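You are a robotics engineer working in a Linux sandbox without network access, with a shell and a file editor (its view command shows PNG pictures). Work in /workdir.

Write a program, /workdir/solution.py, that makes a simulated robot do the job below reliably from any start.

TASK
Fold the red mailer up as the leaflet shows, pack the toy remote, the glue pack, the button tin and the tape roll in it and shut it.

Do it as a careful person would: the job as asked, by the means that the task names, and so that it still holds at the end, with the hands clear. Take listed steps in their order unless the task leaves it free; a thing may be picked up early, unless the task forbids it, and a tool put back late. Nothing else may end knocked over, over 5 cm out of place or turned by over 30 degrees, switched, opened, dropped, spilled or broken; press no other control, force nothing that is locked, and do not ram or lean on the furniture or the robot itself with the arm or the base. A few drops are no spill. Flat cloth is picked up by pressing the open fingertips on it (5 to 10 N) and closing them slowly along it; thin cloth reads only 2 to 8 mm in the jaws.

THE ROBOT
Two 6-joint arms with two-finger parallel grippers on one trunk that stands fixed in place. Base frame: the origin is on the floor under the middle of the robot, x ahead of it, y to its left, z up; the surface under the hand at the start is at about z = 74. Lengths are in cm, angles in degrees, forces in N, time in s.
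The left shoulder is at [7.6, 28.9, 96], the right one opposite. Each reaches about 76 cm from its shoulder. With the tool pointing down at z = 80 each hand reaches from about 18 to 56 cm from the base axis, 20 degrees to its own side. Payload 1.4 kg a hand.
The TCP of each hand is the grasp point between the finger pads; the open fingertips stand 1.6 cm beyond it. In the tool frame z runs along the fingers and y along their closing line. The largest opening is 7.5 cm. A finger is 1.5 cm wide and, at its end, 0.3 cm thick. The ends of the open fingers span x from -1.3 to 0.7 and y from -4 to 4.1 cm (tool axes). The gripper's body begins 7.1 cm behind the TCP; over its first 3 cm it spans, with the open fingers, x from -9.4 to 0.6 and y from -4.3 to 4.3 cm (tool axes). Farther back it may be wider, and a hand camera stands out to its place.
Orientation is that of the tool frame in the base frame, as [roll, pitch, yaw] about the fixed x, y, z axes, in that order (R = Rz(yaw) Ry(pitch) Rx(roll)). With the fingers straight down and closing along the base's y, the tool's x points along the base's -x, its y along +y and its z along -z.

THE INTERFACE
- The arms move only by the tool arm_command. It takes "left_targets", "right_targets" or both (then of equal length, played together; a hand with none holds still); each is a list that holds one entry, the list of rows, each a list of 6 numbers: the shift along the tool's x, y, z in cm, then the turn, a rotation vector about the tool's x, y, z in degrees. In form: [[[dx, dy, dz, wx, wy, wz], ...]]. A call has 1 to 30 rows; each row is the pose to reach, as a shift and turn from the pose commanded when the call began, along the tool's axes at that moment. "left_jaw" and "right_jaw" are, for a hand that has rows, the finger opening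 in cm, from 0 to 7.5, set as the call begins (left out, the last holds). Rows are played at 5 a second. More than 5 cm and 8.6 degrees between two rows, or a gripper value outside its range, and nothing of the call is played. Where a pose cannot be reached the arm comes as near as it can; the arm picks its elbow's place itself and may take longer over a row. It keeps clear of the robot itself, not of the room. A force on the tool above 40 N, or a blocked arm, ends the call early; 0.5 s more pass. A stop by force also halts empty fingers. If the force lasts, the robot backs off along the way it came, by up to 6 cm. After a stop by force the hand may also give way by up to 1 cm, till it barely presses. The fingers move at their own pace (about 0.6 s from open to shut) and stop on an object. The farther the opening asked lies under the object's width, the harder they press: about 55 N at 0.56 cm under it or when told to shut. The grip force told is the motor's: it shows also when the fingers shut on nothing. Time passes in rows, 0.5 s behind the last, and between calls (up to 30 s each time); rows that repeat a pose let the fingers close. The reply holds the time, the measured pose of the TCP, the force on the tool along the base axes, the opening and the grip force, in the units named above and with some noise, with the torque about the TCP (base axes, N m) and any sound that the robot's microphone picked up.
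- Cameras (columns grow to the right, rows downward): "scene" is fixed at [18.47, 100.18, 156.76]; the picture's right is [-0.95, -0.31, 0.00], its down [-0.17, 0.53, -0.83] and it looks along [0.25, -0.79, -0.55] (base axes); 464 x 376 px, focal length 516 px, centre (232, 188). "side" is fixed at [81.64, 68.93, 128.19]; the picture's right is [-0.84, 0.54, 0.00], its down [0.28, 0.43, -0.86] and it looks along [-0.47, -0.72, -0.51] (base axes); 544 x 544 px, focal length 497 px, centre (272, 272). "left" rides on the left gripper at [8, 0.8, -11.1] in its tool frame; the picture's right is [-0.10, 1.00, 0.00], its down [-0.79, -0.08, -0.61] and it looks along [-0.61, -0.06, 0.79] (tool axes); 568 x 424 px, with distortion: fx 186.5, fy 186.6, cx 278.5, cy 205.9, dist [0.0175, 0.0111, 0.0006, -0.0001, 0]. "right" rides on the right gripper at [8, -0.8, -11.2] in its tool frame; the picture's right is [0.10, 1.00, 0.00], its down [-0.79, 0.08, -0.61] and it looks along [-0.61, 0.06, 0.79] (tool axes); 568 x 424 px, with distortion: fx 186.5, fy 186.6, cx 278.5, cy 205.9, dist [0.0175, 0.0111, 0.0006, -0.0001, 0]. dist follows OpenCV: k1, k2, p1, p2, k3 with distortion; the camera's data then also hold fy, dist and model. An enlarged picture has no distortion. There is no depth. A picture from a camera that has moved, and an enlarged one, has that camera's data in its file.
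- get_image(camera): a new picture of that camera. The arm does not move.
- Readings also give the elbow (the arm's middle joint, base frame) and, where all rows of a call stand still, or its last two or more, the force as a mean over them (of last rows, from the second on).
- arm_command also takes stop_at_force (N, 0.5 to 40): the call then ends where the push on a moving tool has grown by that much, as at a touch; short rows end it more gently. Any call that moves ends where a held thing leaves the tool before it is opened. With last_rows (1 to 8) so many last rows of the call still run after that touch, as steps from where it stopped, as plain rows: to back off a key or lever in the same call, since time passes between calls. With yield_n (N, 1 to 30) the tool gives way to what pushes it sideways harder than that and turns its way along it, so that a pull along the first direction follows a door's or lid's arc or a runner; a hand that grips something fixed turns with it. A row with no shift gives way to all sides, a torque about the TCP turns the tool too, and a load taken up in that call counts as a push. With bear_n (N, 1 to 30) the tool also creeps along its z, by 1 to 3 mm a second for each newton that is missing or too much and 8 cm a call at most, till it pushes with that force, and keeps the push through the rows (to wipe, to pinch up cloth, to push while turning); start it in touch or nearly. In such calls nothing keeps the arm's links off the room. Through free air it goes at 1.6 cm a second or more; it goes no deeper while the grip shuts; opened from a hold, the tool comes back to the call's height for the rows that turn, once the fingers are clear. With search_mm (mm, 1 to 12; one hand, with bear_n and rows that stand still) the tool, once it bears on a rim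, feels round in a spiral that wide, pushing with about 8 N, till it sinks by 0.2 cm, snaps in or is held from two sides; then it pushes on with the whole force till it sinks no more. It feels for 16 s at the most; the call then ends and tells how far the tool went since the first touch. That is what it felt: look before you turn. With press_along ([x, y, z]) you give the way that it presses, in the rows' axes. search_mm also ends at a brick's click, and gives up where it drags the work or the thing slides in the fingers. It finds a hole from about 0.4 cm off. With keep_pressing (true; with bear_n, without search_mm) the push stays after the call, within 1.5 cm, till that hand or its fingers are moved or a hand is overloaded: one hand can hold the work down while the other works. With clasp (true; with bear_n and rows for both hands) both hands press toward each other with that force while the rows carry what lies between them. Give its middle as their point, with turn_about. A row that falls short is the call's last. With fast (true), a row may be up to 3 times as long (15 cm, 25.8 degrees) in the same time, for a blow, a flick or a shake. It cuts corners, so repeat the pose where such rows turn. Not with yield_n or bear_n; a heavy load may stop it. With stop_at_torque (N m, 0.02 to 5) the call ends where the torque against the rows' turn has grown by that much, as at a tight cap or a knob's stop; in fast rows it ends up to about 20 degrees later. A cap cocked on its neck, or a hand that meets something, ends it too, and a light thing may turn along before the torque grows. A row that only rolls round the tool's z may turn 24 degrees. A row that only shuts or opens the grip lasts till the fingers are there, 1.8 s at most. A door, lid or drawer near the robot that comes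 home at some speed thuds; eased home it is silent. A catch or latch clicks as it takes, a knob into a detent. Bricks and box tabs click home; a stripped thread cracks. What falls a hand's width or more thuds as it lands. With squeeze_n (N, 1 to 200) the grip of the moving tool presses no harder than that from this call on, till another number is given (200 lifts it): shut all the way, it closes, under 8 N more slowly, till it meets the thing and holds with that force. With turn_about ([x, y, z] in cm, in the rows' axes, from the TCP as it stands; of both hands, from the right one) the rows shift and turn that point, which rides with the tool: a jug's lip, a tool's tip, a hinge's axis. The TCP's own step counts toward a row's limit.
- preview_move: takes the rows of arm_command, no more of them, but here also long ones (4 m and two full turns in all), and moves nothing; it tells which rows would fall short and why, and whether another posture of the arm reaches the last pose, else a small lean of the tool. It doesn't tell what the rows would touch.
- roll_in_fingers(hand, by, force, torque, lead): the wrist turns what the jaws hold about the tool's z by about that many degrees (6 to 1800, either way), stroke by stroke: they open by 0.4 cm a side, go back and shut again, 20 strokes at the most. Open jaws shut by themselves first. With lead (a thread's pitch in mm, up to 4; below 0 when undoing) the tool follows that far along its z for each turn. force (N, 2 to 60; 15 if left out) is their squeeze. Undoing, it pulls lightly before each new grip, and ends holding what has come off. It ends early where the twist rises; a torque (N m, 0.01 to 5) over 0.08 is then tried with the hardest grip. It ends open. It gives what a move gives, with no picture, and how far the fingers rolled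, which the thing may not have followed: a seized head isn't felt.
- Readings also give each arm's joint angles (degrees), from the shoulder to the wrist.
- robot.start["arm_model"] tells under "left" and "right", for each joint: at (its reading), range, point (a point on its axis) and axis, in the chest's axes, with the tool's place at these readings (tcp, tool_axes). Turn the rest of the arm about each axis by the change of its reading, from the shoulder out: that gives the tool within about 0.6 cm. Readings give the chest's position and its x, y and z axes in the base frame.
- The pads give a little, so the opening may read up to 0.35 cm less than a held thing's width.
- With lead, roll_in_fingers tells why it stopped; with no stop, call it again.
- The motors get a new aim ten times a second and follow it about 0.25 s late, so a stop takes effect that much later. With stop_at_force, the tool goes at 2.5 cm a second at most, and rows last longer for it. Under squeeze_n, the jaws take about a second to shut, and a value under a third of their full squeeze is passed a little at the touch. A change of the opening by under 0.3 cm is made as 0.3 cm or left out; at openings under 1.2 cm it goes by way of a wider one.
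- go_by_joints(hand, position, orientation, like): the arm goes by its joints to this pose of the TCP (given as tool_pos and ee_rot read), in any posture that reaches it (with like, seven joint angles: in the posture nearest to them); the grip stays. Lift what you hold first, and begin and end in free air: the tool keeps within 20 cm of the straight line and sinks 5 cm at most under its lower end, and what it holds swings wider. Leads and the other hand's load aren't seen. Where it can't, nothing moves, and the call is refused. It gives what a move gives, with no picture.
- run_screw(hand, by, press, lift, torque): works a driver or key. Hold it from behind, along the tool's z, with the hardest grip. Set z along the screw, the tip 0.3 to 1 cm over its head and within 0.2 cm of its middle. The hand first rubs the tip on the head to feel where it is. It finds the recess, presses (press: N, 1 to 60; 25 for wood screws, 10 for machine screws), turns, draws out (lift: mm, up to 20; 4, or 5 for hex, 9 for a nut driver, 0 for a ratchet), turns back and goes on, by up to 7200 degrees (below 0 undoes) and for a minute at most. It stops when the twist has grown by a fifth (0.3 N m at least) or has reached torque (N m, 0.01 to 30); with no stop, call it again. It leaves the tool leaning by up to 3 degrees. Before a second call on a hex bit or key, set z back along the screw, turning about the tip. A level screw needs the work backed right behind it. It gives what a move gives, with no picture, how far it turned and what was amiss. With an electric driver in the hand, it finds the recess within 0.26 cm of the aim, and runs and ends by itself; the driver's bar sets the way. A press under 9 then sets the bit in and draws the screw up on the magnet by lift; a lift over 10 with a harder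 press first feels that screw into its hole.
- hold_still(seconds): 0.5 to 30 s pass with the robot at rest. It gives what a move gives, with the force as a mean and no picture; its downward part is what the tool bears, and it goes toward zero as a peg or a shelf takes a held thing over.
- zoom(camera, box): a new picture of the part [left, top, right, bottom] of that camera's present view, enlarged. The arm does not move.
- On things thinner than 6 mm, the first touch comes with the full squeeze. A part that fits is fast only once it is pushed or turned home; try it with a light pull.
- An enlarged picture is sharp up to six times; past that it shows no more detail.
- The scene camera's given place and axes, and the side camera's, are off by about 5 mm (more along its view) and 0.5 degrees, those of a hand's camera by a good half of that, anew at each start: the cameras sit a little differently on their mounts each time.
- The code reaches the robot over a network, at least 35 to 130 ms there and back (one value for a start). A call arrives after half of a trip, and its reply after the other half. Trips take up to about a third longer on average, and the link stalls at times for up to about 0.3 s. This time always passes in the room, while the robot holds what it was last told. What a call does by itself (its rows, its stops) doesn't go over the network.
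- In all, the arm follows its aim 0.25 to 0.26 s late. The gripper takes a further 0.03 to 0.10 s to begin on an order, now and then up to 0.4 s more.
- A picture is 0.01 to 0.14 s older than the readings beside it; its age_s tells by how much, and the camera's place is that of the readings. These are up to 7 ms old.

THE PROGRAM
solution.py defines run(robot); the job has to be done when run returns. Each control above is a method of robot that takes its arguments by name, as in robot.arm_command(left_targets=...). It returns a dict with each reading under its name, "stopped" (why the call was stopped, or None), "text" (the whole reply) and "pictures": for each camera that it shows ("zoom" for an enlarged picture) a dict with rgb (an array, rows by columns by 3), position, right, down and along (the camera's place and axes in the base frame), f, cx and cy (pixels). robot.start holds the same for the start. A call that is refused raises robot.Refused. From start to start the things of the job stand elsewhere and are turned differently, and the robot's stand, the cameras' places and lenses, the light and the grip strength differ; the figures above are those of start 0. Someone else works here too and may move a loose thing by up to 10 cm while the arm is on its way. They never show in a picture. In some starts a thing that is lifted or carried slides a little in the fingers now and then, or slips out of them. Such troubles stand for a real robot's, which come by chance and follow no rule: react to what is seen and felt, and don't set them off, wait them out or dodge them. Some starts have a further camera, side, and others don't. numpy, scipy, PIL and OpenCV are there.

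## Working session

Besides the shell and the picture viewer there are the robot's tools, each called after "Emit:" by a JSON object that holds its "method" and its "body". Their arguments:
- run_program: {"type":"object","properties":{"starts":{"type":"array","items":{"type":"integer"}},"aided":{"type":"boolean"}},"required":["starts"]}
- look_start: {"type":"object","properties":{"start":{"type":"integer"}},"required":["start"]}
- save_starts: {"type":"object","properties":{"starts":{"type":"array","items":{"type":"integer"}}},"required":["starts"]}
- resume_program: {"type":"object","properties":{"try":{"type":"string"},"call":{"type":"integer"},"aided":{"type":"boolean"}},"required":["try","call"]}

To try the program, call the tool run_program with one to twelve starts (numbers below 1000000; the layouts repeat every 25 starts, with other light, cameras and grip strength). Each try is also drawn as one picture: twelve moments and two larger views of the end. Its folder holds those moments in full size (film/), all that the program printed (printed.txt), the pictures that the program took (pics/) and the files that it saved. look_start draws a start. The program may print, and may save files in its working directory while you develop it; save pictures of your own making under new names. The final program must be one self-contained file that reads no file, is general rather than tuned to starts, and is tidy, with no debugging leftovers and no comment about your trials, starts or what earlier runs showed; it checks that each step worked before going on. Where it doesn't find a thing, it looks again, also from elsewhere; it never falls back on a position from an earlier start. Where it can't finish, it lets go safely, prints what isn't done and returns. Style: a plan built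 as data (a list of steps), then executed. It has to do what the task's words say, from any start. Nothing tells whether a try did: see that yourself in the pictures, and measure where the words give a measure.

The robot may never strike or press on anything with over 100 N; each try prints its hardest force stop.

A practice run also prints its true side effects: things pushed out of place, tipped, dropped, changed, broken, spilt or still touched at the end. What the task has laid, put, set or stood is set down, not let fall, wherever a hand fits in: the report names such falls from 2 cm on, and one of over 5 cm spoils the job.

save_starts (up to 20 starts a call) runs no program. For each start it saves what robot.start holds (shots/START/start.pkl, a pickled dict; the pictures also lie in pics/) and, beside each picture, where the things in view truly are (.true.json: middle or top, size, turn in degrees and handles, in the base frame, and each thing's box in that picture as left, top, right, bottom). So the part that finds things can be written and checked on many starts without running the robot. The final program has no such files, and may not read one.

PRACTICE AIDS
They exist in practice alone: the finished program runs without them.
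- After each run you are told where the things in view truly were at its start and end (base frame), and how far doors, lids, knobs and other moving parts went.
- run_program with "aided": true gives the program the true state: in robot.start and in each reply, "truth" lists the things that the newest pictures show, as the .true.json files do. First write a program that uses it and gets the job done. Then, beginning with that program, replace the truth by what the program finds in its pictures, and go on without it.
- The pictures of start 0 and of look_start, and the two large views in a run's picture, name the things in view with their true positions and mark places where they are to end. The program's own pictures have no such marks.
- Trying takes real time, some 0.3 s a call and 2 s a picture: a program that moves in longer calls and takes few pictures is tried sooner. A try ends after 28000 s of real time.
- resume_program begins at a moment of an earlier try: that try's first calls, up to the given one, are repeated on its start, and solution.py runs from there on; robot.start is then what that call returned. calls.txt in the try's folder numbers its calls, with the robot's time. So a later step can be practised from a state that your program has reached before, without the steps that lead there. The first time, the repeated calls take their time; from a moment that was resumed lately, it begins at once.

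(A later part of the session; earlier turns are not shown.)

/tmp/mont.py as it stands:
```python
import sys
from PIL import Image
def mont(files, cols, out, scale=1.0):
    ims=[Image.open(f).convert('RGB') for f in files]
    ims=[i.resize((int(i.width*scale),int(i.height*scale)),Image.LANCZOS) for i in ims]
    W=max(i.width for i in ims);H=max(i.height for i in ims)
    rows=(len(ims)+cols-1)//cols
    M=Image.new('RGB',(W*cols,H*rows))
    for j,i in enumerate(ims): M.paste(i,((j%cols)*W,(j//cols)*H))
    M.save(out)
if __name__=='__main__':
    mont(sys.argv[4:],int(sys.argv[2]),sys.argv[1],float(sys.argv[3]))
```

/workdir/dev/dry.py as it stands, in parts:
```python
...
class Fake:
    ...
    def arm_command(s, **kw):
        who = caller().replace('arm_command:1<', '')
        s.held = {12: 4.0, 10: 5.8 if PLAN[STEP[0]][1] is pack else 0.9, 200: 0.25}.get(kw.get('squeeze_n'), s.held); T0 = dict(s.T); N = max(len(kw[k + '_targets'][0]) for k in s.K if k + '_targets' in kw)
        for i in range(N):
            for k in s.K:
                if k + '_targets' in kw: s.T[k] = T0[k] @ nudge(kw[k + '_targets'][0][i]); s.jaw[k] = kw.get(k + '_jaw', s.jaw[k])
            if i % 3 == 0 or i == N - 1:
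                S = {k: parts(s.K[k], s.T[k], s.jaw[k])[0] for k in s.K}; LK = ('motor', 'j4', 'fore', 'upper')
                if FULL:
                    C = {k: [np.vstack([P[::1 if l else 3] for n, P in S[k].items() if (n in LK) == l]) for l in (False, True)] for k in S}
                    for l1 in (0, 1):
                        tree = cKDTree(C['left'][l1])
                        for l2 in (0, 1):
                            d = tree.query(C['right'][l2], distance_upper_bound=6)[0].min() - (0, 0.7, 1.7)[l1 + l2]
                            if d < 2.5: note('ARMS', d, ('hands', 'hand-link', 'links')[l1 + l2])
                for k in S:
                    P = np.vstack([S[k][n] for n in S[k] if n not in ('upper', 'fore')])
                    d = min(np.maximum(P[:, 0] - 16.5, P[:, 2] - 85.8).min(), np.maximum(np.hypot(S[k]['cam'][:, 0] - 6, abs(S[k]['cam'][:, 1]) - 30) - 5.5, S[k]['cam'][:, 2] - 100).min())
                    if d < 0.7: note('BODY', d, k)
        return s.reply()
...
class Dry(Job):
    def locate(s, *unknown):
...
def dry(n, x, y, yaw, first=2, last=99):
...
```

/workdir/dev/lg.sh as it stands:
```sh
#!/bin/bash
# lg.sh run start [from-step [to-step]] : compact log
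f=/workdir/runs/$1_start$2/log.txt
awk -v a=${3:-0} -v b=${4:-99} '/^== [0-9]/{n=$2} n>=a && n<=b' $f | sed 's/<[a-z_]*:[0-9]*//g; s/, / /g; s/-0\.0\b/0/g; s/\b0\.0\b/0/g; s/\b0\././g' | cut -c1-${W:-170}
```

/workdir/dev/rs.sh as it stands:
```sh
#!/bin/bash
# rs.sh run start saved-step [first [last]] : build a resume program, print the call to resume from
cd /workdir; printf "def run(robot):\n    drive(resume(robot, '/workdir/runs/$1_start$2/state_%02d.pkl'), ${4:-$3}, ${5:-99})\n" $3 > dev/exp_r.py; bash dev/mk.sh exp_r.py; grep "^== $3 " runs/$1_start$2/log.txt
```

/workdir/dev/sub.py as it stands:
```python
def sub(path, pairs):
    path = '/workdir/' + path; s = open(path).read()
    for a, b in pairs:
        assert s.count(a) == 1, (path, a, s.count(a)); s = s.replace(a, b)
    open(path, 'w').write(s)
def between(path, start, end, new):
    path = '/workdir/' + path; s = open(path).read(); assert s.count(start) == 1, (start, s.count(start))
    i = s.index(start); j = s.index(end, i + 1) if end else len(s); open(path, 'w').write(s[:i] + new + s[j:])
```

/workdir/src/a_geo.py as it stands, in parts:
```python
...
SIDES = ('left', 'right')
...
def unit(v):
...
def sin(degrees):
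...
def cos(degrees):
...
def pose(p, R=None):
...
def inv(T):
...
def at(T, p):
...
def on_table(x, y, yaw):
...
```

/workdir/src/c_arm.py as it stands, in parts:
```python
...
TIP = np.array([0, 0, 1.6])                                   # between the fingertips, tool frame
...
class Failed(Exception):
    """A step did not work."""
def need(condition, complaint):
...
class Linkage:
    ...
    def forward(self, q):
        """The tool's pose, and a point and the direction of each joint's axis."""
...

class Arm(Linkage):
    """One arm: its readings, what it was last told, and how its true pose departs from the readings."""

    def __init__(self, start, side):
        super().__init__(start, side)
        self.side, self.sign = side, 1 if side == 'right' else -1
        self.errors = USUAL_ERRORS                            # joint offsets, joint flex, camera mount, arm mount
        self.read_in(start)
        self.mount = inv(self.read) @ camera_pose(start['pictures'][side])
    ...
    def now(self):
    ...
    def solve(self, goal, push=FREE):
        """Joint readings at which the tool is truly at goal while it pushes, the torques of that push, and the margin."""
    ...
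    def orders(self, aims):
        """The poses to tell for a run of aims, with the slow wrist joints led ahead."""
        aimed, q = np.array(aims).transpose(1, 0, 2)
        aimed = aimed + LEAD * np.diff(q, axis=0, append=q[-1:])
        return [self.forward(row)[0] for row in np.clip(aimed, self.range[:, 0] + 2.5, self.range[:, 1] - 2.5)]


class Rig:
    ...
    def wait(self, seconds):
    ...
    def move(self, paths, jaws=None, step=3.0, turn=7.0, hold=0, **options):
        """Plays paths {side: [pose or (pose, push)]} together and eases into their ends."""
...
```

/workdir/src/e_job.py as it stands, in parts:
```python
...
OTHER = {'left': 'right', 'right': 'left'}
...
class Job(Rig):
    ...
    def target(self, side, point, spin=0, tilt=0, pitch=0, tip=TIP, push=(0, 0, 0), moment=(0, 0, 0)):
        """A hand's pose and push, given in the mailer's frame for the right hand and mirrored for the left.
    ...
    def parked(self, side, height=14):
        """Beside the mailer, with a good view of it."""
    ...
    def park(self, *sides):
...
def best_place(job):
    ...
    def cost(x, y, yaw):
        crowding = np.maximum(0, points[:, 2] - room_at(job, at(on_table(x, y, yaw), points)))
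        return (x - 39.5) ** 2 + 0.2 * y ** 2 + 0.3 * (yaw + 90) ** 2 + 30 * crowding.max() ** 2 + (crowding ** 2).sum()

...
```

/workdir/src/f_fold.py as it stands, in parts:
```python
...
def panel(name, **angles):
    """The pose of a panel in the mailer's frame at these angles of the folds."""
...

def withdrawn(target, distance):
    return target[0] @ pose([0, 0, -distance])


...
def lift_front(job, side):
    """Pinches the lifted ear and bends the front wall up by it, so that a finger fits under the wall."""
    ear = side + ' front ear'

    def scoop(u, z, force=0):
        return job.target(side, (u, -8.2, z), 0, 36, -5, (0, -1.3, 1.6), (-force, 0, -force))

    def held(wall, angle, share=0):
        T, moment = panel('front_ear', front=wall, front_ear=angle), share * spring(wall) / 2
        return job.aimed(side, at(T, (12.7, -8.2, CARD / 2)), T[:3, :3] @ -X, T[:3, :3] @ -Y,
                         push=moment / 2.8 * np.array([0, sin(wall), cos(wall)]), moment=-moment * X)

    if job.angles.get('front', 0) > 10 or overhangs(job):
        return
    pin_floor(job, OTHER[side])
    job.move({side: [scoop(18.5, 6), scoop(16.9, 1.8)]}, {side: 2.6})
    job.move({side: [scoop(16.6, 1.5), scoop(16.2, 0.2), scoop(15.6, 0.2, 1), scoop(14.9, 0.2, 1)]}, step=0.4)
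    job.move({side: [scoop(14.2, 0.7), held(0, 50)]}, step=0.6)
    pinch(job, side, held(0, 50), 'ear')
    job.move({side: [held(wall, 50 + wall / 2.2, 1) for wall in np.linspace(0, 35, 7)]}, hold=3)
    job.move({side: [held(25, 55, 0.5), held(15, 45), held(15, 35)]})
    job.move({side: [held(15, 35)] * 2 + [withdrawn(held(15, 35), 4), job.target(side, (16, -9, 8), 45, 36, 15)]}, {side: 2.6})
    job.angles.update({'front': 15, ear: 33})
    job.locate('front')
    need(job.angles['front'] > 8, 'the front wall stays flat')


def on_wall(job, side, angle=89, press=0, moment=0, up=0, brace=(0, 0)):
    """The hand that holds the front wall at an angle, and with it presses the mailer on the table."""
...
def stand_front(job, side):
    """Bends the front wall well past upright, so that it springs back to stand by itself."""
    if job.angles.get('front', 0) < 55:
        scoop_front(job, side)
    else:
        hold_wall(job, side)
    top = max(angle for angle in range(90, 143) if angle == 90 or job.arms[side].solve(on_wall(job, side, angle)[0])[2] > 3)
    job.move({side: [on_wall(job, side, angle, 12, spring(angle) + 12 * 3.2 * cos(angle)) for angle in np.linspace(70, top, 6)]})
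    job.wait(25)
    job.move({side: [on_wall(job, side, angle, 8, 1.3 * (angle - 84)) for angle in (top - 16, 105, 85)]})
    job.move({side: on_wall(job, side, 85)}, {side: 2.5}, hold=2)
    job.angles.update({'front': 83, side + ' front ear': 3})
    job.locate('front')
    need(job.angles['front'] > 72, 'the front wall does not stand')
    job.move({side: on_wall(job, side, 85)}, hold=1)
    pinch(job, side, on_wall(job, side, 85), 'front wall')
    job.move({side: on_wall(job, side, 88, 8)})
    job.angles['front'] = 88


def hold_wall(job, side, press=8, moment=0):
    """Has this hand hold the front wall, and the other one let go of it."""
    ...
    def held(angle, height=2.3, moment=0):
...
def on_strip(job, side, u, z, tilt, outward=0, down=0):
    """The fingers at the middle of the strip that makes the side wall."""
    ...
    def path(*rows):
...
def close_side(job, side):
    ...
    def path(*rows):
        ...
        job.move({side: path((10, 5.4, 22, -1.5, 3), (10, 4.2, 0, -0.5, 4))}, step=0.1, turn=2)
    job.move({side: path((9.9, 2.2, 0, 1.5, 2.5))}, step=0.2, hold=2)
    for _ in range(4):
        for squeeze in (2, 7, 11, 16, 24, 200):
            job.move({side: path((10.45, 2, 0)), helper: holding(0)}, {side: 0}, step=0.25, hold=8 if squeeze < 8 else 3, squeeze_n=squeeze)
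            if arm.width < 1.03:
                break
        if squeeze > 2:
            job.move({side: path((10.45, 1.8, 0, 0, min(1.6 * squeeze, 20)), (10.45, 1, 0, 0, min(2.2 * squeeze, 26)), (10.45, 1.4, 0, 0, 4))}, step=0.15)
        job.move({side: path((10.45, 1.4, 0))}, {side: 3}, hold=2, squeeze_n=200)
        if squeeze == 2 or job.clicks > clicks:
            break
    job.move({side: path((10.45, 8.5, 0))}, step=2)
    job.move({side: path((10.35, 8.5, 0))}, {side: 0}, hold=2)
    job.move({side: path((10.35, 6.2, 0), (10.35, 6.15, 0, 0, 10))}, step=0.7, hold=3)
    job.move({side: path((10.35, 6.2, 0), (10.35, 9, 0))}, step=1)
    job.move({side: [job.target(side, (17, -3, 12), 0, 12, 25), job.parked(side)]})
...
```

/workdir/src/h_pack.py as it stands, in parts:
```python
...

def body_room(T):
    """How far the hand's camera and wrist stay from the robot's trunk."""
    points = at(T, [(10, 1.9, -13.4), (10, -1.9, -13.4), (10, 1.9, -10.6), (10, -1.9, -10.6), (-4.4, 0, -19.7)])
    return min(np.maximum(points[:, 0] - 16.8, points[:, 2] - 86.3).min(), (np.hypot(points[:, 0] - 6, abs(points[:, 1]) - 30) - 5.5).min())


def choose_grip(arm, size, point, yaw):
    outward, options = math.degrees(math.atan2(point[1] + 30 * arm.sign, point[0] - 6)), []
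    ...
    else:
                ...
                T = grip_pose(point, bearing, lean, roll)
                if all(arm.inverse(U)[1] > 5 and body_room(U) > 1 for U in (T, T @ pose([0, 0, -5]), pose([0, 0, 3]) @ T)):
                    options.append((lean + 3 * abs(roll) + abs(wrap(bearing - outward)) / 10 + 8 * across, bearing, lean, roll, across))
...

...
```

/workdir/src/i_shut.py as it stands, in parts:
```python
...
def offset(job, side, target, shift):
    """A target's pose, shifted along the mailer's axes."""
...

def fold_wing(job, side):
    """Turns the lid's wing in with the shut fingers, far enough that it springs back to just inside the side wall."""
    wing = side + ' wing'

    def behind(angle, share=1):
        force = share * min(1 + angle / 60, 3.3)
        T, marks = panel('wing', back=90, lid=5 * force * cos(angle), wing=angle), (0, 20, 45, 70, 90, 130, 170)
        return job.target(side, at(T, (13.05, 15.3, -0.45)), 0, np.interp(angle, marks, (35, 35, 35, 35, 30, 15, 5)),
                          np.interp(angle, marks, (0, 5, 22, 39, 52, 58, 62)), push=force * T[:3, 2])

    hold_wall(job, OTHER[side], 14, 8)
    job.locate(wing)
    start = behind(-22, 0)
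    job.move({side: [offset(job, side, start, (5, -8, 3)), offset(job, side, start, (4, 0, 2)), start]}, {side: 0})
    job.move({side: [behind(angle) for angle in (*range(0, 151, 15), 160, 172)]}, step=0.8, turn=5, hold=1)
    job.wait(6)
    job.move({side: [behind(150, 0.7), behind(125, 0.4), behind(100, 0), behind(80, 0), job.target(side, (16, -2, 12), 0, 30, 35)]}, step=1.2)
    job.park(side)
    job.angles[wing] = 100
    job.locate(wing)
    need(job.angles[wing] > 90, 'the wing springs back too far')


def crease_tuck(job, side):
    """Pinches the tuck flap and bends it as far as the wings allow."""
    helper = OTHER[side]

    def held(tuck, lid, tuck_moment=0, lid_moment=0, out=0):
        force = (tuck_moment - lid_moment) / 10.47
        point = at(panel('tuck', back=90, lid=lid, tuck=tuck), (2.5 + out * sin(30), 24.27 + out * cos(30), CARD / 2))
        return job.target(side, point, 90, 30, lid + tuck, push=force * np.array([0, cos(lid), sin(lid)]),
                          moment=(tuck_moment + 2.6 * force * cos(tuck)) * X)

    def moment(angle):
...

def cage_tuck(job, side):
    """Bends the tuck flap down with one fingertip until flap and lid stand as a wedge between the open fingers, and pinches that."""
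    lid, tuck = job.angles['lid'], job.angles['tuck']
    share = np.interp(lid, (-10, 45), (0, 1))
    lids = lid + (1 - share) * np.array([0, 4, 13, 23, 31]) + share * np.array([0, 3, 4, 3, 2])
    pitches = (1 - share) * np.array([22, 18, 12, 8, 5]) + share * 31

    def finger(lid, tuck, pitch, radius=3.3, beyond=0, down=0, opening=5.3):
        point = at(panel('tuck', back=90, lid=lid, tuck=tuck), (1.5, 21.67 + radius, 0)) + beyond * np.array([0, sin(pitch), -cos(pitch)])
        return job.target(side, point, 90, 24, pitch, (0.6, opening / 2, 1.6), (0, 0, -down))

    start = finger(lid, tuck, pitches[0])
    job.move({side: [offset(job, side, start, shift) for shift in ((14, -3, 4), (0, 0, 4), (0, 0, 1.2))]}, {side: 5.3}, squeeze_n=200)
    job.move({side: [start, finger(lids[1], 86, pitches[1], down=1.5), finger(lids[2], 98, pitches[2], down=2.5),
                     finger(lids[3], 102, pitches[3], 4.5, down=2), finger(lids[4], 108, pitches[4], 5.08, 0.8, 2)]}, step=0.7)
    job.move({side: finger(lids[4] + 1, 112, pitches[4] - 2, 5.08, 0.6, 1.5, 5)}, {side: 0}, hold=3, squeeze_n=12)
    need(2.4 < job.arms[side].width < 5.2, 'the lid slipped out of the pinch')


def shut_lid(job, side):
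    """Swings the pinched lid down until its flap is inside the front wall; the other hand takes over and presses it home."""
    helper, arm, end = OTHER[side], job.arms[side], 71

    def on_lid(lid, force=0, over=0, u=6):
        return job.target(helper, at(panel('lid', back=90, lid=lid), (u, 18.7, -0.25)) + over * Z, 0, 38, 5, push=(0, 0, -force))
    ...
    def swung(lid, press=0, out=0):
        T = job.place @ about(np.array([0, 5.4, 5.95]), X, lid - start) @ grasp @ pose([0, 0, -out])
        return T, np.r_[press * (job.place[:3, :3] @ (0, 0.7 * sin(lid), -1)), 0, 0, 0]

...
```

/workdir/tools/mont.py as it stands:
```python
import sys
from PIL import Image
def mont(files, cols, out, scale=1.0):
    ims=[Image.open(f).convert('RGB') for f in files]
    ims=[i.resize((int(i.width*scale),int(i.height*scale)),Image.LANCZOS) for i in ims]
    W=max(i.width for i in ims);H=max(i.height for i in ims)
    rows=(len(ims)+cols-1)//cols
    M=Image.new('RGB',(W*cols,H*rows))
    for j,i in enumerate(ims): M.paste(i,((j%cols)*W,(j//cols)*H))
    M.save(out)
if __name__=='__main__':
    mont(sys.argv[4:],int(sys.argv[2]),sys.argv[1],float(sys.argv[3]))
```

```bash
cd /workdir; cat > /tmp/e1.py <<'EOF'
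exec(open('/workdir/dev/sub.py').read())
between('src/h_pack.py', 'def body_room', 'def choose_grip', '')
sub('src/c_arm.py', [
('''class Arm(Linkage):''', '''def body_room(T):
    """How far the hand's camera and wrist stay from the robot's trunk, and from the posts under its shoulders."""
    x, y, z = at(T, [(10, 1.9, -13.4), (10, -1.9, -13.4), (10, 1.9, -10.6), (10, -1.9, -10.6), (-4.4, 0, -19.7)]).T
    return np.maximum(x - 16.8, z - 86.3).min(), np.hypot(x - 6, abs(y) - 30).min() - 5.5


class Arm(Linkage):'''),
('''        return [self.forward(row)[0] for row in np.clip(aimed, self.range[:, 0] + 2.5, self.range[:, 1] - 2.5)]''',
'''        poses = [self.forward(row)[0] for row in np.clip(aimed, self.range[:, 0] + 2.5, self.range[:, 1] - 2.5)]
        return [pose(max(0, 0.5 - body_room(T)[0]) * unit(X + Z) * 1.4) @ T for T in poses]'''),
])
sub('src/h_pack.py', [('body_room(U) > 1', 'min(body_room(U)) > 1')])
sub('src/f_fold.py', [
('''def withdrawn(target, distance):
    return target[0] @ pose([0, 0, -distance])
''', '''def thrust(target, distance, force=0):
    """A target moved along the fingers, and pushing that way."""
    return target[0] @ pose(distance * Z), np.r_[force * target[0][:3, 2], 0, 0, 0]
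'''),
('withdrawn(held(15, 35), 4)', 'thrust(held(15, 35), -4)'),
('''    top = max(angle for angle in range(90, 143) if angle == 90 or job.arms[side].solve(on_wall(job, side, angle)[0])[2] > 3)''',
 '''    top = max(angle for angle in range(90, 146) if angle == 90 or job.arms[side].solve(on_wall(job, side, angle)[0])[2] > 1)'''),
('job.wait(25)', 'job.wait(12)'),
('''            job.move({side: path((10.45, 1.8, 0, 0, min(1.6 * squeeze, 20)), (10.45, 1, 0, 0, min(2.2 * squeeze, 26)), (10.45, 1.4, 0, 0, 4))}, step=0.15)
''', '''            drags = ((0.2, min(1.6 * squeeze, 18)), (1.1, min(2.2 * squeeze, 24)), (0.7, 4))
            job.move({side: [thrust(on_strip(job, side, 10.45, 2, 0), *drag) for drag in drags]}, step=0.15)
'''),
])
sub('src/e_job.py', [('(x - 39.5) ** 2 + 0.2 * y ** 2 + 0.3 * (yaw + 90) ** 2', '(x - 39) ** 2 + 0.2 * y ** 2 + 0.3 * (yaw + 91.5) ** 2')])
between('src/i_shut.py', 'def fold_wing', 'def crease_tuck', '''def fold_wing(job, side):
    """Turns the lid's wing in with the shut fingers, far enough that it springs back to just inside the side wall."""
    helper, wing, arm = OTHER[side], side + ' wing', job.arms[side]

    def behind(angle, share=1):
        force = share * min(1 + angle / 45, 4.3)
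        T, marks = panel('wing', back=90, lid=4 * force * cos(angle), wing=angle), (0, 20, 45, 70, 90, 130, 170)
        push = force * (T[:3, 2] + np.interp(angle, (60, 100), (0, 0.25)) * T[:3, 0])
        return job.target(side, at(T, (13.15, 15.5, -0.45)), 0, np.interp(angle, marks, (35, 35, 35, 35, 30, 15, 5)),
                          np.interp(angle, marks, (0, 5, 22, 39, 52, 58, 62)), push=push)

    def holding(angle, share=1):
        return on_wall(job, helper, 89, 14, 8, brace=share * angle / 80 * np.array([sin(angle), cos(angle)]))

    hold_wall(job, helper, 14, 8)
    for strength in (1, 1.3, 1.6):
        job.locate()
        start, angles = behind(-22, 0), (*range(0, 151, 15), 160, 172)
        job.move({side: [offset(job, side, start, (5, -8, 3)), offset(job, side, start, (4, 0, 2)), start]}, {side: 0})
        job.move({side: [behind(angle, strength if angle > 90 else 1) for angle in angles], helper: list(map(holding, angles))},
                 step=0.8, turn=5, hold=1)
        job.wait(6)
        short = arm.sign * job.place[:3, 0] @ (at(arm.now(), TIP) - at(arm.goal, TIP))
        job.move({side: [behind(150, 0.7), behind(125, 0.4), behind(100, 0), behind(80, 0), job.target(side, (16, -2, 12), 0, 30, 35)],
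                  helper: [holding(150, 0.6), holding(0)]}, step=1.2)
        job.park(side)
        job.angles[wing] = 98 if short < 0.6 else 80
        if short < 0.6:
            return
    raise Failed('the wing does not turn far enough')


''')
between('src/i_shut.py', 'def cage_tuck', 'def shut_lid', '''def cage_tuck(job, side):
    """Leads the lid forward by one fingertip on its flap, then pinches lid and flap from outside into a narrow wedge."""
    rest, reach, opening = job.angles['lid'], 2.5, 4.5
    lid = max(rest + 2, 50)

    def spots(lid, tuck):
        return [at(panel(name, back=90, lid=lid, tuck=tuck), (1.5, v, 0)) for name, v in (('lid', 21.67 - reach), ('tuck', 21.67 + reach))]

    def leading(lid, tuck=79, down=1.7):
        return job.target(side, spots(lid, tuck)[1], 90, 24, np.interp(lid, (-10, 50), (15, 0)), (0.6, opening / 2, 1.6), (0, 0, -down))

    def wedge(tuck):
        return job.target(side, np.mean(spots(lid, tuck), 0), 90, 24, lid + tuck / 2 - 90, (0.6, 0, 1.6), (0, 0, -2))

    start = leading(rest, job.angles['tuck'], 0)
    job.move({side: [offset(job, side, start, shift) for shift in ((14, -3, 4), (0, 0, 4), (0, 0, 1.2))]}, {side: opening}, squeeze_n=200)
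    job.move({side: [start, *(leading(angle) for angle in np.linspace(rest + 2, lid, 6))]}, step=0.7, hold=1)
    for tuck, following in ((85, 95), (95, 105), (105, 112)):
        job.move({side: [wedge(tuck), wedge(following)]}, {side: math.dist(*spots(lid, tuck + 3))}, turn=2.5, hold=1)
    job.move({side: wedge(116)}, {side: 0}, hold=3, squeeze_n=12)
    need(1.8 < job.arms[side].width < 3.9, 'the lid slipped in the pinch')


''')
sub('src/i_shut.py', [('''np.r_[press * (job.place[:3, :3] @ (0, 0.7 * sin(lid), -1)), 0, 0, 0]''', '''np.r_[-press * Z, 0, 0, 0]''')])
EOF
python3 /tmp/e1.py; sed -i 's/s.held = {12: 4.0/s.held = {12: 3.0/' dev/dry.py; FULL=1 python3 dev/dry.py 3 41.3 0.5 -92 22 25; FULL=1 python3 dev/dry.py 0 39.5 -5.5 -91 22 25;  bash dev/rs.sh 082 3 25
```

```text
BOX 22 fold_wing:18<dry:8<<module>:73 0.4 left f- left wing tip [-17.    4.6  12.6]
BOX 24 crease_tuck:20<dry:8<<module>:73 0.0 right body tuck tip [ 2.5 10.2 14. ]
BOX 24 crease_tuck:23<dry:8<<module>:73 0.0 right body tuck tip [ 2.5  9.7 14.8]
BOX 24 crease_tuck:24<dry:8<<module>:73 0.8 right f- tuck tip [ 2.5  4.1 17.4]
BOX 25 cage_tuck:16<shut_lid:8<dry:8<<module>:73 0.0 right f+ tuck tip [ 1.   6.9 18.6]
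BOX 25 shut_lid:18<dry:8<<module>:73 0.0 left f+ left wing tip [-7.  -1.1 11.7]
BOX 25 shut_lid:20<dry:8<<module>:73 0.0 left body lid tip [-6.  -1.7  8.4]
BOX 25 shut_lid:22<dry:8<<module>:73 0.0 left body lid tip [-6.  -2.1  6.8]
BOX 25 shut_lid:24<dry:8<<module>:73 0.0 left body lid tip [-6.  -2.1  6.3]
BOX 22 fold_wing:18<dry:8<<module>:73 0.4 left f- left wing tip [-17.    4.6  12.6]
BOX 24 crease_tuck:20<dry:8<<module>:73 0.0 right body tuck tip [ 2.5 10.2 14. ]
BOX 24 crease_tuck:23<dry:8<<module>:73 0.0 right body tuck tip [ 2.5  9.7 14.8]
BOX 24 crease_tuck:24<dry:8<<module>:73 0.8 right f- tuck tip [ 2.5  4.1 17.4]
BOX 25 cage_tuck:16<shut_lid:8<dry:8<<module>:73 0.0 right f+ tuck tip [ 1.   6.9 18.6]
BOX 25 shut_lid:18<dry:8<<module>:73 0.0 left f+ left wing tip [-7.  -1.1 11.7]
BOX 25 shut_lid:20<dry:8<<module>:73 0.0 left body lid tip [-6.  -1.7  8.4]
BOX 25 shut_lid:22<dry:8<<module>:73 0.0 left body lid tip [-6.  -2.1  6.8]
BOX 25 shut_lid:24<dry:8<<module>:73 0.0 left body lid tip [-6.  -2.1  6.3]
== 25 shut the lid call 550 t 723
```

Emit:
{"method": "resume_program", "body": {"try": "082_start3", "call": 550, "aided": true}}

```text
start 3: the program ran to its end; ended at 743 s after 15 calls; force stops 0; side effects: mailer lid is still touched; picture: runs/084_start3/film.png
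truly, at the start (base frame, cm): red mailer middle [38.8, -1.6, 74.1], turned -68.0 degrees; toy remote middle [60.8, 41.3, 75.7], turned 68.0 degrees; red mailer inside top [39.1, -1.4, 74.3], turned -68.0 degrees; glue pack middle [45.5, -34.9, 75.8], turned -104.0 degrees; button tin middle [34.5, -33.7, 75.8], turned -96.0 degrees; tape roll middle [55.5, 29.4, 75.7], turned 156.0 degrees; red mailer right front ear middle [36.1, -16.6, 74.1], turned to -0.0 degrees (shut 90.0, open 0.0); red mailer front wall middle [31.1, -4.7, 74.1], turned to -0.0 degrees (shut 90.0, open 0.0); red mailer right outer wall middle [44.0, -14.3, 74.1], turned to -0.0 degrees (shut 90.0, open 0.0); red mailer right wall top middle [45.2, -17.3, 74.1], turned to 0.0 degrees (shut 90.0, open 0.0); red mailer right inner wall middle [46.4, -20.2, 74.1], turned to 0.0 degrees (shut 90.0, open 0.0); red mailer left front ear middle [26.3, 7.2, 74.1], turned to -0.0 degrees (shut 90.0, open 0.0); red mailer right back ear middle [51.2, -10.4, 74.1], turned to 0.0 degrees (shut 90.0, open 0.0); red mailer back wall middle [46.5, 1.6, 74.1], turned to -0.0 degrees (shut 90.0, open 0.0); red mailer left outer wall middle [33.6, 11.2, 74.1], turned to -0.0 degrees (shut 90.0, open 0.0); goods board middle [39.5, -34.2, 74.4], turned -96.0 degrees
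truly, at the end (base frame, cm): red mailer middle [42.4, 0.2, 74.1], turned -92.0 degrees; toy remote middle [44.6, 0.2, 75.2], turned -93.0 degrees; red mailer inside top [42.8, 0.1, 74.3], turned -92.0 degrees; glue pack middle [39.9, 0.2, 75.3], turned -91.0 degrees; button tin middle [40.0, -6.1, 75.3], turned -92.0 degrees; tape roll middle [40.2, 6.4, 75.2], turned 157.0 degrees; red mailer tuck flap middle [37.0, 0.3, 83.1], turned to 81.8 degrees (shut 90.0, open 0.0); red mailer lid middle [43.1, 0.1, 82.6], turned to 58.8 degrees (shut 90.0, open 0.0); red mailer left lid wing middle [42.3, 9.8, 80.8], turned to 92.4 degrees (shut 90.0, open 0.0); red mailer left wall top middle [42.7, 10.7, 80.0], turned to 86.3 degrees (shut 90.0, open 0.0); red mailer front wall middle [37.0, 0.3, 77.0], turned to 89.4 degrees (shut 90.0, open 0.0); red mailer right lid wing middle [41.7, -9.1, 80.8], turned to 102.1 degrees (shut 90.0, open 0.0); red mailer right wall top middle [42.0, -10.4, 80.0], turned to 81.7 degrees (shut 90.0, open 0.0); red mailer left front ear middle [39.7, 10.8, 76.9], turned to 89.5 degrees (shut 90.0, open 0.0); red mailer left inner wall middle [42.7, 10.3, 77.1], turned to 92.9 degrees (shut 90.0, open 0.0); red mailer left outer wall middle [42.7, 11.0, 77.1], turned to 89.5 degrees (shut 90.0, open 0.0)
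truly, parts that move: red mailer right front ear turns from 90 (shut) to 0 (open) degrees: -0 at the start, -6.8 to 153.5 on the way, 89.5 at the end; red mailer front wall turns from 90 (shut) to 0 (open) degrees: -0 at the start, -0 to 139 on the way, 89.4 at the end; red mailer right outer wall turns from 90 (shut) to 0 (open) degrees: -0 at the start, -0 to 90.4 on the way, 89.6 at the end; red mailer right wall top turns from 90 (shut) to 0 (open) degrees: 0 at the start, 0 to 98.6 on the way, 81.7 at the end; red mailer right inner wall turns from 90 (shut) to 0 (open) degrees: 0 at the start, 0 to 104 on the way, 97.6 at the end; red mailer left front ear turns from 90 (shut) to 0 (open) degrees: -0 at the start, -6.3 to 152 on the way, 89.5 at the end; red mailer right back ear turns from 90 (shut) to 0 (open) degrees: 0 at the start, 0 to 159.6 on the way, 89.5 at the end; red mailer back wall turns from 90 (shut) to 0 (open) degrees: -0 at the start, -0.2 to 90.9 on the way, 90.8 at the end
step 25 shut the lid call 564 Failed('the lid slipped in the pinch')
```

```bash
cd /workdir; W=200 bash dev/lg.sh 084 3 25 25 | head -12; python3 tools/mont.py /tmp/m.png 3 0.7 runs/084_start3/s55[4-9]*.jpg runs/084_start3/s56[0-4]*.jpg
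```

```text
== 25 shut the lid call 550 t 723
  [552 shut_lid:7] lid=-12 tuck=68 LT=86 LI=93 LW=92 d(.1 -.2 0) |l e[-.1 0 .1] w0.00
  [554 cage_tuck:15] lid=-12 tuck=68 LT=86 LI=93 LW=92 d(.1 -.2 0) |r e[-.2 -.1 .7] w4.52
  [556 cage_tuck:16] lid=37 tuck=92 LT=86 LI=93 LW=92 d(.1 -.2 0) |r e[-.2 .4 .8] w4.55
  [558 cage_tuck:18] lid=47 tuck=94 LT=86 LI=93 LW=92 d(0 -.3 -1) |r e[-.2 -.3 .2] w3.80
  [560 cage_tuck:18] lid=50 tuck=97 LT=86 LI=93 LW=92 d(0 -.3 -1) |r e[-.2 -.7 0] w3.40
  [562 cage_tuck:18] lid=52 tuck=98 LT=86 LI=93 LW=92 d(0 .1 -1) |r e[-.3 -.7 -.1] w3.14
  [564 cage_tuck:19] lid=58 tuck=84 LT=86 LI=93 LW=92 d(-.1 1.3 0) |r e[-.2 -.5 0] w1.72
Traceback (most recent call last):
  File "solution.py" line 1302 in cage_tuck
    need(1.8 < job.arms[side].width < 3.9 'the lid slipped in the pinch')
    ~~~~^^^^^^^^^^^^^^^^^^^^^^^^^^^^^^^^^^^^^^^^^^^^^^^^^^^^^^^^^^^^^^^^^^
```

View /tmp/m.png

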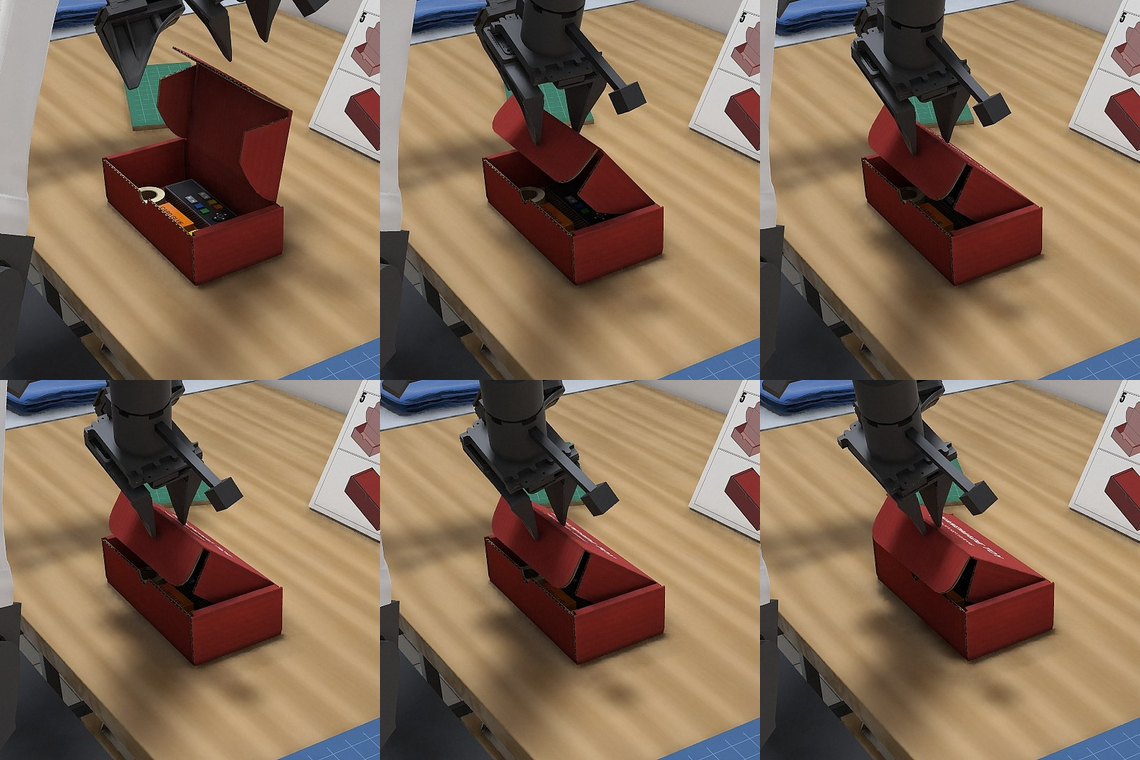

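```bash
cd /workdir; cat > /tmp/e1.py <<'EOF'
exec(open('/workdir/dev/sub.py').read())
between('src/i_shut.py', 'def cage_tuck', None, '''def cage_tuck(job, side):
    """Bends the tuck flap down with one fingertip until flap and lid stand as a wedge between the open fingers, and pinches that."""
    rest = job.angles['lid']
    lids = rest + max(22 - rest, 8) * np.array([0.13, 0.42, 0.74, 1])

    def finger(lid, tuck, pitch, radius=3.3, beyond=0, down=0, opening=5.4):
        point = at(panel('tuck', back=90, lid=lid, tuck=tuck), (0.5, 21.67 + radius, 0)) + beyond * np.array([0, sin(pitch), -cos(pitch)])
        return job.target(side, point, 90, 15, pitch, (0.6, opening / 2, 1.6), (0, 0, -down))

    start = finger(rest, job.angles['tuck'], 22)
    job.move({side: [offset(job, side, start, shift) for shift in ((14, -3, 4), (0, 0, 4), (0, 0, 1.2))]}, {side: 5.4}, squeeze_n=200)
    job.move({side: [start, finger(lids[0], 86, 18, down=1.5), finger(lids[1], 98, 12, down=2.5), finger(lids[2], 102, 8, 4.5, down=2.5),
                     finger(lids[3], 108, 5, 5.08, 1, 3)]}, step=0.7)
    job.move({side: finger(lids[3], 114, 5, 5.08, 1, 3.5, 5.1)}, {side: 0}, hold=4, squeeze_n=8)
    need(3.4 < job.arms[side].width < 5.8, 'the lid slipped out of the pinch')


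def shut_lid(job, side):
    """Swings the pinched lid down; the front finger keeps the flap bent until it is inside the wall, the other presses the lid home."""
    arm = job.arms[side]
    cage_tuck(job, side)
    width = arm.width
    u, v, z = at(inv(job.place) @ arm.now(), (0.6, -arm.sign * width / 2, 1.6)) - (0, 5.4, 5.95)
    start, radius = math.degrees(math.atan2(-v, z)), math.hypot(v, z)

    def on_lid(lid, pitch, opening, force=0, over=0):
        point = at(panel('lid', back=90, lid=lid), (arm.sign * u, 11.2 + radius, 0)) + over * Z
        return job.target(side, point, 90, 15, pitch, (0.6, -opening / 2, 1.6), (0, 0, -force))

    lids = np.linspace(start, 42, 4)[1:]
    job.move({side: [on_lid(lid, 5 + lid - start, width, 4) for lid in lids]}, step=0.7, turn=4)
    pitches = np.linspace(47 - start, 18, 5)
    job.move({side: [on_lid(lid, pitch, width - less, force) for lid, pitch, less, force
                     in zip((45, 51, 58, 65, 73), pitches, (0, 0.2, 0.6, 1, 1.2), (8, 11, 11, 11, 11))]}, step=0.3, turn=3, hold=2)
    job.move({side: [on_lid(76, 10, 6, 10), on_lid(83, 5, 6, 10), on_lid(90, 5, 6, 12), on_lid(90, 5, 6, 16)]}, {side: 6}, step=0.8, hold=2, squeeze_n=200)
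    job.wait(6)
    job.move({side: [on_lid(90, 5, 6), on_lid(90, 5, 6, over=7), job.target(side, (16, -2, 14), 60, 15, 10), job.parked(side)]})
    job.wait(3)
    job.angles.update(lid=89, tuck=91)
    job.locate('lid', 'tuck')
    need(job.angles['lid'] > 84, 'the lid springs open')

''')
EOF
python3 /tmp/e1.py; sed -i 's/s.held = {12: 3.0/s.held = {8: 4.9/' dev/dry.py; FULL=1 python3 dev/dry.py 3 41.3 0.5 -92 25 25 | grep -v BOX; FULL=1 python3 dev/dry.py 0 39.5 -5.5 -91 25 25 | grep -v BOX;  python3 dev/dry.py 0 38.5 5.5 -91 25 25 | grep -v BOX; bash dev/rs.sh 082 3 25
```

```text
== 25 shut the lid call 550 t 723
```

Emit:
{"method": "resume_program", "body": {"try": "082_start3", "call": 550, "aided": true}}

```text
start 3: the program ran to its end; ended at 762 s after 21 calls; force stops 0; side effects: none; picture: runs/085_start3/film.png
truly, at the start (base frame, cm): red mailer middle [38.8, -1.6, 74.1], turned -68.0 degrees; toy remote middle [60.8, 41.3, 75.7], turned 68.0 degrees; red mailer inside top [39.1, -1.4, 74.3], turned -68.0 degrees; glue pack middle [45.5, -34.9, 75.8], turned -104.0 degrees; button tin middle [34.5, -33.7, 75.8], turned -96.0 degrees; tape roll middle [55.5, 29.4, 75.7], turned 156.0 degrees; red mailer right front ear middle [36.1, -16.6, 74.1], turned to -0.0 degrees (shut 90.0, open 0.0); red mailer front wall middle [31.1, -4.7, 74.1], turned to -0.0 degrees (shut 90.0, open 0.0); red mailer right outer wall middle [44.0, -14.3, 74.1], turned to -0.0 degrees (shut 90.0, open 0.0); red mailer right wall top middle [45.2, -17.3, 74.1], turned to 0.0 degrees (shut 90.0, open 0.0); red mailer right inner wall middle [46.4, -20.2, 74.1], turned to 0.0 degrees (shut 90.0, open 0.0); red mailer left front ear middle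 [26.3, 7.2, 74.1], turned to -0.0 degrees (shut 90.0, open 0.0); red mailer right back ear middle [51.2, -10.4, 74.1], turned to 0.0 degrees (shut 90.0, open 0.0); red mailer back wall middle [46.5, 1.6, 74.1], turned to -0.0 degrees (shut 90.0, open 0.0); red mailer left outer wall middle [33.6, 11.2, 74.1], turned to -0.0 degrees (shut 90.0, open 0.0); goods board middle [39.5, -34.2, 74.4], turned -96.0 degrees
truly, at the end (base frame, cm): red mailer middle [43.3, -11.7, 74.1], turned -115.0 degrees; toy remote middle [45.8, -12.4, 75.2], turned -114.0 degrees; red mailer inside top [43.6, -11.9, 74.3], turned -115.0 degrees; glue pack middle [41.3, -10.7, 75.3], turned -112.0 degrees; button tin middle [39.1, -17.1, 75.3], turned -113.0 degrees; tape roll middle [44.0, -4.7, 75.2], turned 134.0 degrees; red mailer right lid wing middle [41.7, -21.2, 84.9], turned to 101.9 degrees (shut 90.0, open 0.0); red mailer right wall top middle [38.8, -21.2, 80.0], turned to 81.7 degrees (shut 90.0, open 0.0); red mailer right outer wall middle [38.6, -21.5, 77.1], turned to 89.6 degrees (shut 90.0, open 0.0); red mailer right inner wall middle [38.9, -20.9, 77.2], turned to 97.5 degrees (shut 90.0, open 0.0); red mailer tuck flap middle [44.6, -12.4, 91.0], turned to 65.8 degrees (shut 90.0, open 0.0); red mailer lid middle [47.5, -13.8, 85.1], turned to 9.3 degrees (shut 90.0, open 0.0); goods board middle [39.5, -34.2, 74.4], turned -96.0 degrees; red mailer back wall middle [48.2, -14.1, 77.1], turned to 89.2 degrees (shut 90.0, open 0.0); red mailer front wall middle [38.4, -9.4, 77.0], turned to 89.5 degrees (shut 90.0, open 0.0); red mailer left lid wing middle [49.7, -4.2, 84.9], turned to 92.1 degrees (shut 90.0, open 0.0)
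truly, parts that move: red mailer right front ear turns from 90 (shut) to 0 (open) degrees: -0 at the start, -0 to -0 on the way, -0 at the end; red mailer front wall turns from 90 (shut) to 0 (open) degrees: -0 at the start, -0 to 89.5 on the way, 89.5 at the end; red mailer right outer wall turns from 90 (shut) to 0 (open) degrees: -0 at the start, -0 to 89.6 on the way, 89.6 at the end; red mailer right wall top turns from 90 (shut) to 0 (open) degrees: 0 at the start, 0 to 81.7 on the way, 81.7 at the end; red mailer right inner wall turns from 90 (shut) to 0 (open) degrees: 0 at the start, 0 to 97.6 on the way, 97.5 at the end; red mailer left front ear turns from 90 (shut) to 0 (open) degrees: -0 at the start, -0 to -0 on the way, -0 at the end; red mailer right back ear turns from 90 (shut) to 0 (open) degrees: 0 at the start, 0 to 89.5 on the way, 89.5 at the end; red mailer back wall turns from 90 (shut) to 0 (open) degrees: -0 at the start, -0 to 91.3 on the way, 89.2 at the end
step 25 shut the lid call 570 Failed('the lid springs open')
```

```bash
cd /workdir; W=200 bash dev/lg.sh 085 3 25 25 | grep -v moved | head -12; python3 tools/mont.py /tmp/m.png 3 0.7 $(ls runs/085_start3/s*.jpg | sed -n 2,7p)
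```

```text
== 25 shut the lid call 550 t 723
  [552 cage_tuck:10] lid=-12 tuck=68 LT=86 LI=93 LW=92 d(.1 -.2 0) |r e[-.2 -.2 -.1] w5.41
  [554 cage_tuck:11] lid=11 tuck=104 LT=86 LI=93 LW=92 d(0 -.4 -1) |r e[-.4 .6 .2] w5.41
  [556 cage_tuck:13] lid=5 tuck=112 LT=86 LI=93 LW=92 d(-.2 -.8 -1) |r e[-.4 1.0 .6] w4.92
  [558 shut_lid:13] lid=30 tuck=115 LT=86 LI=93 LW=92 d(-.2 -.8 -1) |r e[-.1 .4 .2] w4.82
  [560 shut_lid:15] lid=31 tuck=116 LT=86 LI=93 LW=92 d(-.2 -.8 -1) |r e[0 2.3 1.9] w5.21
  [562 shut_lid:17] lid=20 tuck=90 LT=86 LI=93 LW=92 d(-.3 -1.8 -2) |r e[-.4 3.8 2.5] w6.07
  !! call 564 shut_lid:19 stopped in row 7 (right hand): the held thing left the tool; the commanded pose is now the measured one
  [566 shut_lid:19] lid=9 tuck=66 LT=86 LI=93 LW=92 d(11.7 2.8 -23) |r e[0 -.1 .3] w6.01
  <570 locate shut_lid:22 t=761> (44.0 -11.4 -115) ag .74 lid=9 tuck=66 LT=86 LI=93 LW=92 d(0 -.2 1) | err tuck+110
Traceback (most recent call last):
  File "solution.py" line 1322 in shut_lid
```

View /tmp/m.png

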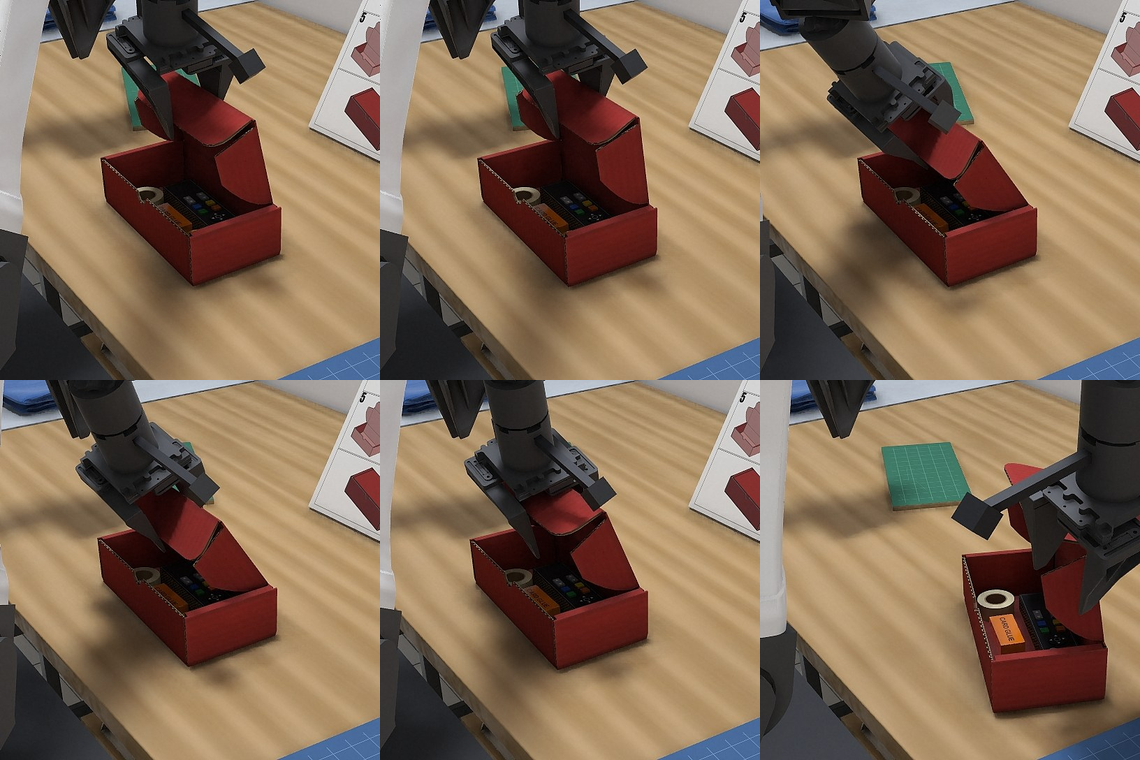

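```bash
cd /workdir; cat > /tmp/e1.py <<'EOF'
exec(open('/workdir/dev/sub.py').read())
between('src/i_shut.py', 'def cage_tuck', None, '''def fork(job, side, point, pitch, offside=0, push=(0, 0)):
    """The open fingers, one before the other, with a point between their tips (offside: cm toward the front finger)."""
    return job.target(side, point, 90, 15, pitch, (0.6, offside, 1.6), (0, *push))


def cage_tuck(job, side):
    """Leads the lid forward by a fingertip on its flap, drives the open fingers over both so that the flap folds in, and pinches them."""
    rest, opening = job.angles['lid'], 3.4
    lid = max(27, rest + 12)

    def leading(lid, tuck, pitch, *push):
        return fork(job, side, at(panel('tuck', back=90, lid=lid, tuck=tuck), (0.3, 23.9, 0)), pitch, opening / 2, push)

    def wedge(*push):
        ends = at(panel('lid', back=90, lid=lid), (0.3, 18.9, 0)), at(panel('tuck', back=90, lid=lid, tuck=116), (0.3, 24.45, 0))
        return fork(job, side, np.mean(ends, 0), lid - 30, 0, push)

    start, lids = leading(rest, job.angles['tuck'], 12, 0, 0), rest + (lid - rest) * np.array([0.2, 0.55, 0.85])
    job.move({side: [offset(job, side, start, shift) for shift in ((14, -3, 4), (0, 0, 4), (0, 0, 1.2))]}, {side: opening}, squeeze_n=200)
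    job.move({side: [start, leading(lids[0], 76, 8, -0.7, -2), leading(lids[1], 88, 3, -0.3, -3.5), leading(lids[2], 96, 0, 0.5, -5)]}, step=0.7)
    job.move({side: wedge(2.4, -8)}, step=0.2, hold=4)
    job.move({side: wedge(2, -8)}, {side: 0}, hold=4, squeeze_n=8)
    need(2.2 < job.arms[side].width < 3.9, 'the lid slipped out of the pinch')


def shut_lid(job, side):
    """Swings the pinched lid down until its flap is inside the front wall, then presses it home with the rear finger."""
    arm = job.arms[side]
    cage_tuck(job, side)
    width, grasp = arm.width, inv(job.place) @ arm.now()
    u, v, z = at(grasp, (0.6, -arm.sign * width / 2, 1.6)) - (0, 5.4, 5.95)
    start, radius = math.degrees(math.atan2(-v, z)), math.hypot(v, z)
    pitch = math.degrees(math.atan2(grasp[1, 2], -grasp[2, 2]))

    def on_lid(lid, pitch, opening, force=0, over=0):
        return fork(job, side, at(panel('lid', back=90, lid=lid), (arm.sign * u, 11.2 + radius, 0)) + over * Z, pitch, -opening / 2, (0, -force))

    job.move({side: [on_lid(lid, pitch + lid - start, width, 5.5 + lid / 50) for lid in np.linspace(start + 3, 72, 6)]}, step=0.7, turn=4, hold=1)
    job.move({side: [on_lid(74, 32, width + 0.4, 8), on_lid(78, 15, width + 0.4, 9), on_lid(82, 3, width + 0.4, 9)]}, {side: width + 0.4},
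             turn=4, squeeze_n=200)
    job.move({side: [on_lid(90, 3, 5, 10), on_lid(90, 3, 5, 14)]}, {side: 5}, step=0.5, hold=2)
    job.wait(6)
    job.move({side: [on_lid(90, 3, 5), on_lid(90, 3, 5, over=7), job.target(side, (16, -2, 14), 60, 15, 10), job.parked(side)]})
    job.wait(3)
    job.angles.update(lid=89, tuck=91)
    job.locate('lid', 'tuck')
    need(job.angles['lid'] > 84, 'the lid springs open')

''')
EOF
python3 /tmp/e1.py; sed -i 's/s.held = {8: 4.9/s.held = {8: 3.2/' dev/dry.py; FULL=1 python3 dev/dry.py 3 41.3 0.5 -92 25 25 | grep -v BOX; FULL=1 python3 dev/dry.py 0 39.5 -5.5 -91 25 25 | grep -v BOX;  python3 dev/dry.py 0 38.5 5.5 -91 25 25 | grep -v BOX; bash dev/rs.sh 082 3 25
```

```text
IK 25 cage_tuck:13<shut_lid:3<dry:8<<module>:73 2.9 right [ 38.  51.  31.  78.  86. -51.]
IK 25 cage_tuck:13<shut_lid:3<dry:8<<module>:73 -5.3 right [ 45.  55.  24.  81.  88. -45.]
== 25 shut the lid call 550 t 723
```

```bash
cd /workdir; cat > /tmp/t.py <<'EOF'
exec(open('/workdir/dev/dry.py').read().split("if __name__")[0])
F = Fake(3); F.job = None; job = F.job = Dry(F); print(job.arms['right'].range.tolist())
for x, y in ((41.3, .5), (39.5, -5.5), (38.5, 5.5), (43, 0), (41, 5), (41,-5)):
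    job.place = on_table(x, y, -91)
    for side in SIDES:
        out = []
        for tilt in (5, 15, 24, 32):
            for pt in ((0.3, 4.8, 17), (0.3, 0.3, 13.3)):
                out.append(min([p for p in range(-20, 30) if job.arms[side].solve(job.target(side, pt, 90, tilt, p, (0.6, 0, 1.6))[0])[2] > 3] or [99]))
        print(x, y, side, out)
EOF
python3 /tmp/t.py
```

```text
[[-148.0, 173.0], [-88.0, 118.0], [2.0, 175.0], [-88.0, 88.0], [2.0, 178.0], [-118.0, 118.0]]
41.3 0.5 left [8, -5, 1, -12, -5, -18, -11, -20]
41.3 0.5 right [10, -3, 2, -12, -5, -19, -11, -20]
39.5 -5.5 left [17, 3, 7, -7, -1, -15, -7, -20]
39.5 -5.5 right [-1, -13, -7, -19, -13, -20, -17, -20]
38.5 5.5 left [-3, -14, -8, -20, -13, -20, -18, -20]
38.5 5.5 right [15, 1, 5, -10, -4, -19, -11, -20]
43 0 left [12, -1, 5, -9, -1, -15, -6, -20]
43 0 right [13, -1, 5, -9, -1, -16, -7, -20]
41 5 left [1, -10, -4, -16, -9, -20, -13, -20]
41 5 right [19, 5, 9, -5, 1, -14, -6, -20]
41 -5 left [18, 5, 9, -5, 2, -13, -5, -20]
41 -5 right [1, -10, -5, -16, -10, -20, -15, -20]
```

```bash
cd /workdir; cat > /tmp/e1.py <<'EOF'
exec(open('/workdir/dev/sub.py').read())
sub('src/i_shut.py', [('point, 90, 15, pitch', 'point, 90, 26, pitch'), ('max(27, rest + 12)', 'max(25, rest + 12)'), ('lid - 30, 0, push', 'lid - 32, 0, push'),
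 ("leading(lids[0], 76, 8, -0.7, -2), leading(lids[1], 88, 3, -0.3, -3.5), leading(lids[2], 96, 0, 0.5, -5)", "leading(lids[0], 76, 7, -0.7, -2), leading(lids[1], 88, 0, -0.3, -3.5), leading(lids[2], 96, -6, 0.5, -5)")])
EOF
python3 /tmp/e1.py; FULL=1 python3 dev/dry.py 3 41.3 0.5 -92 25 25 | grep -v BOX; python3 dev/dry.py 0 39.5 5.5 -91 25 25 | grep -v BOX; bash dev/rs.sh 082 3 25
```

```text
== 25 shut the lid call 550 t 723
```

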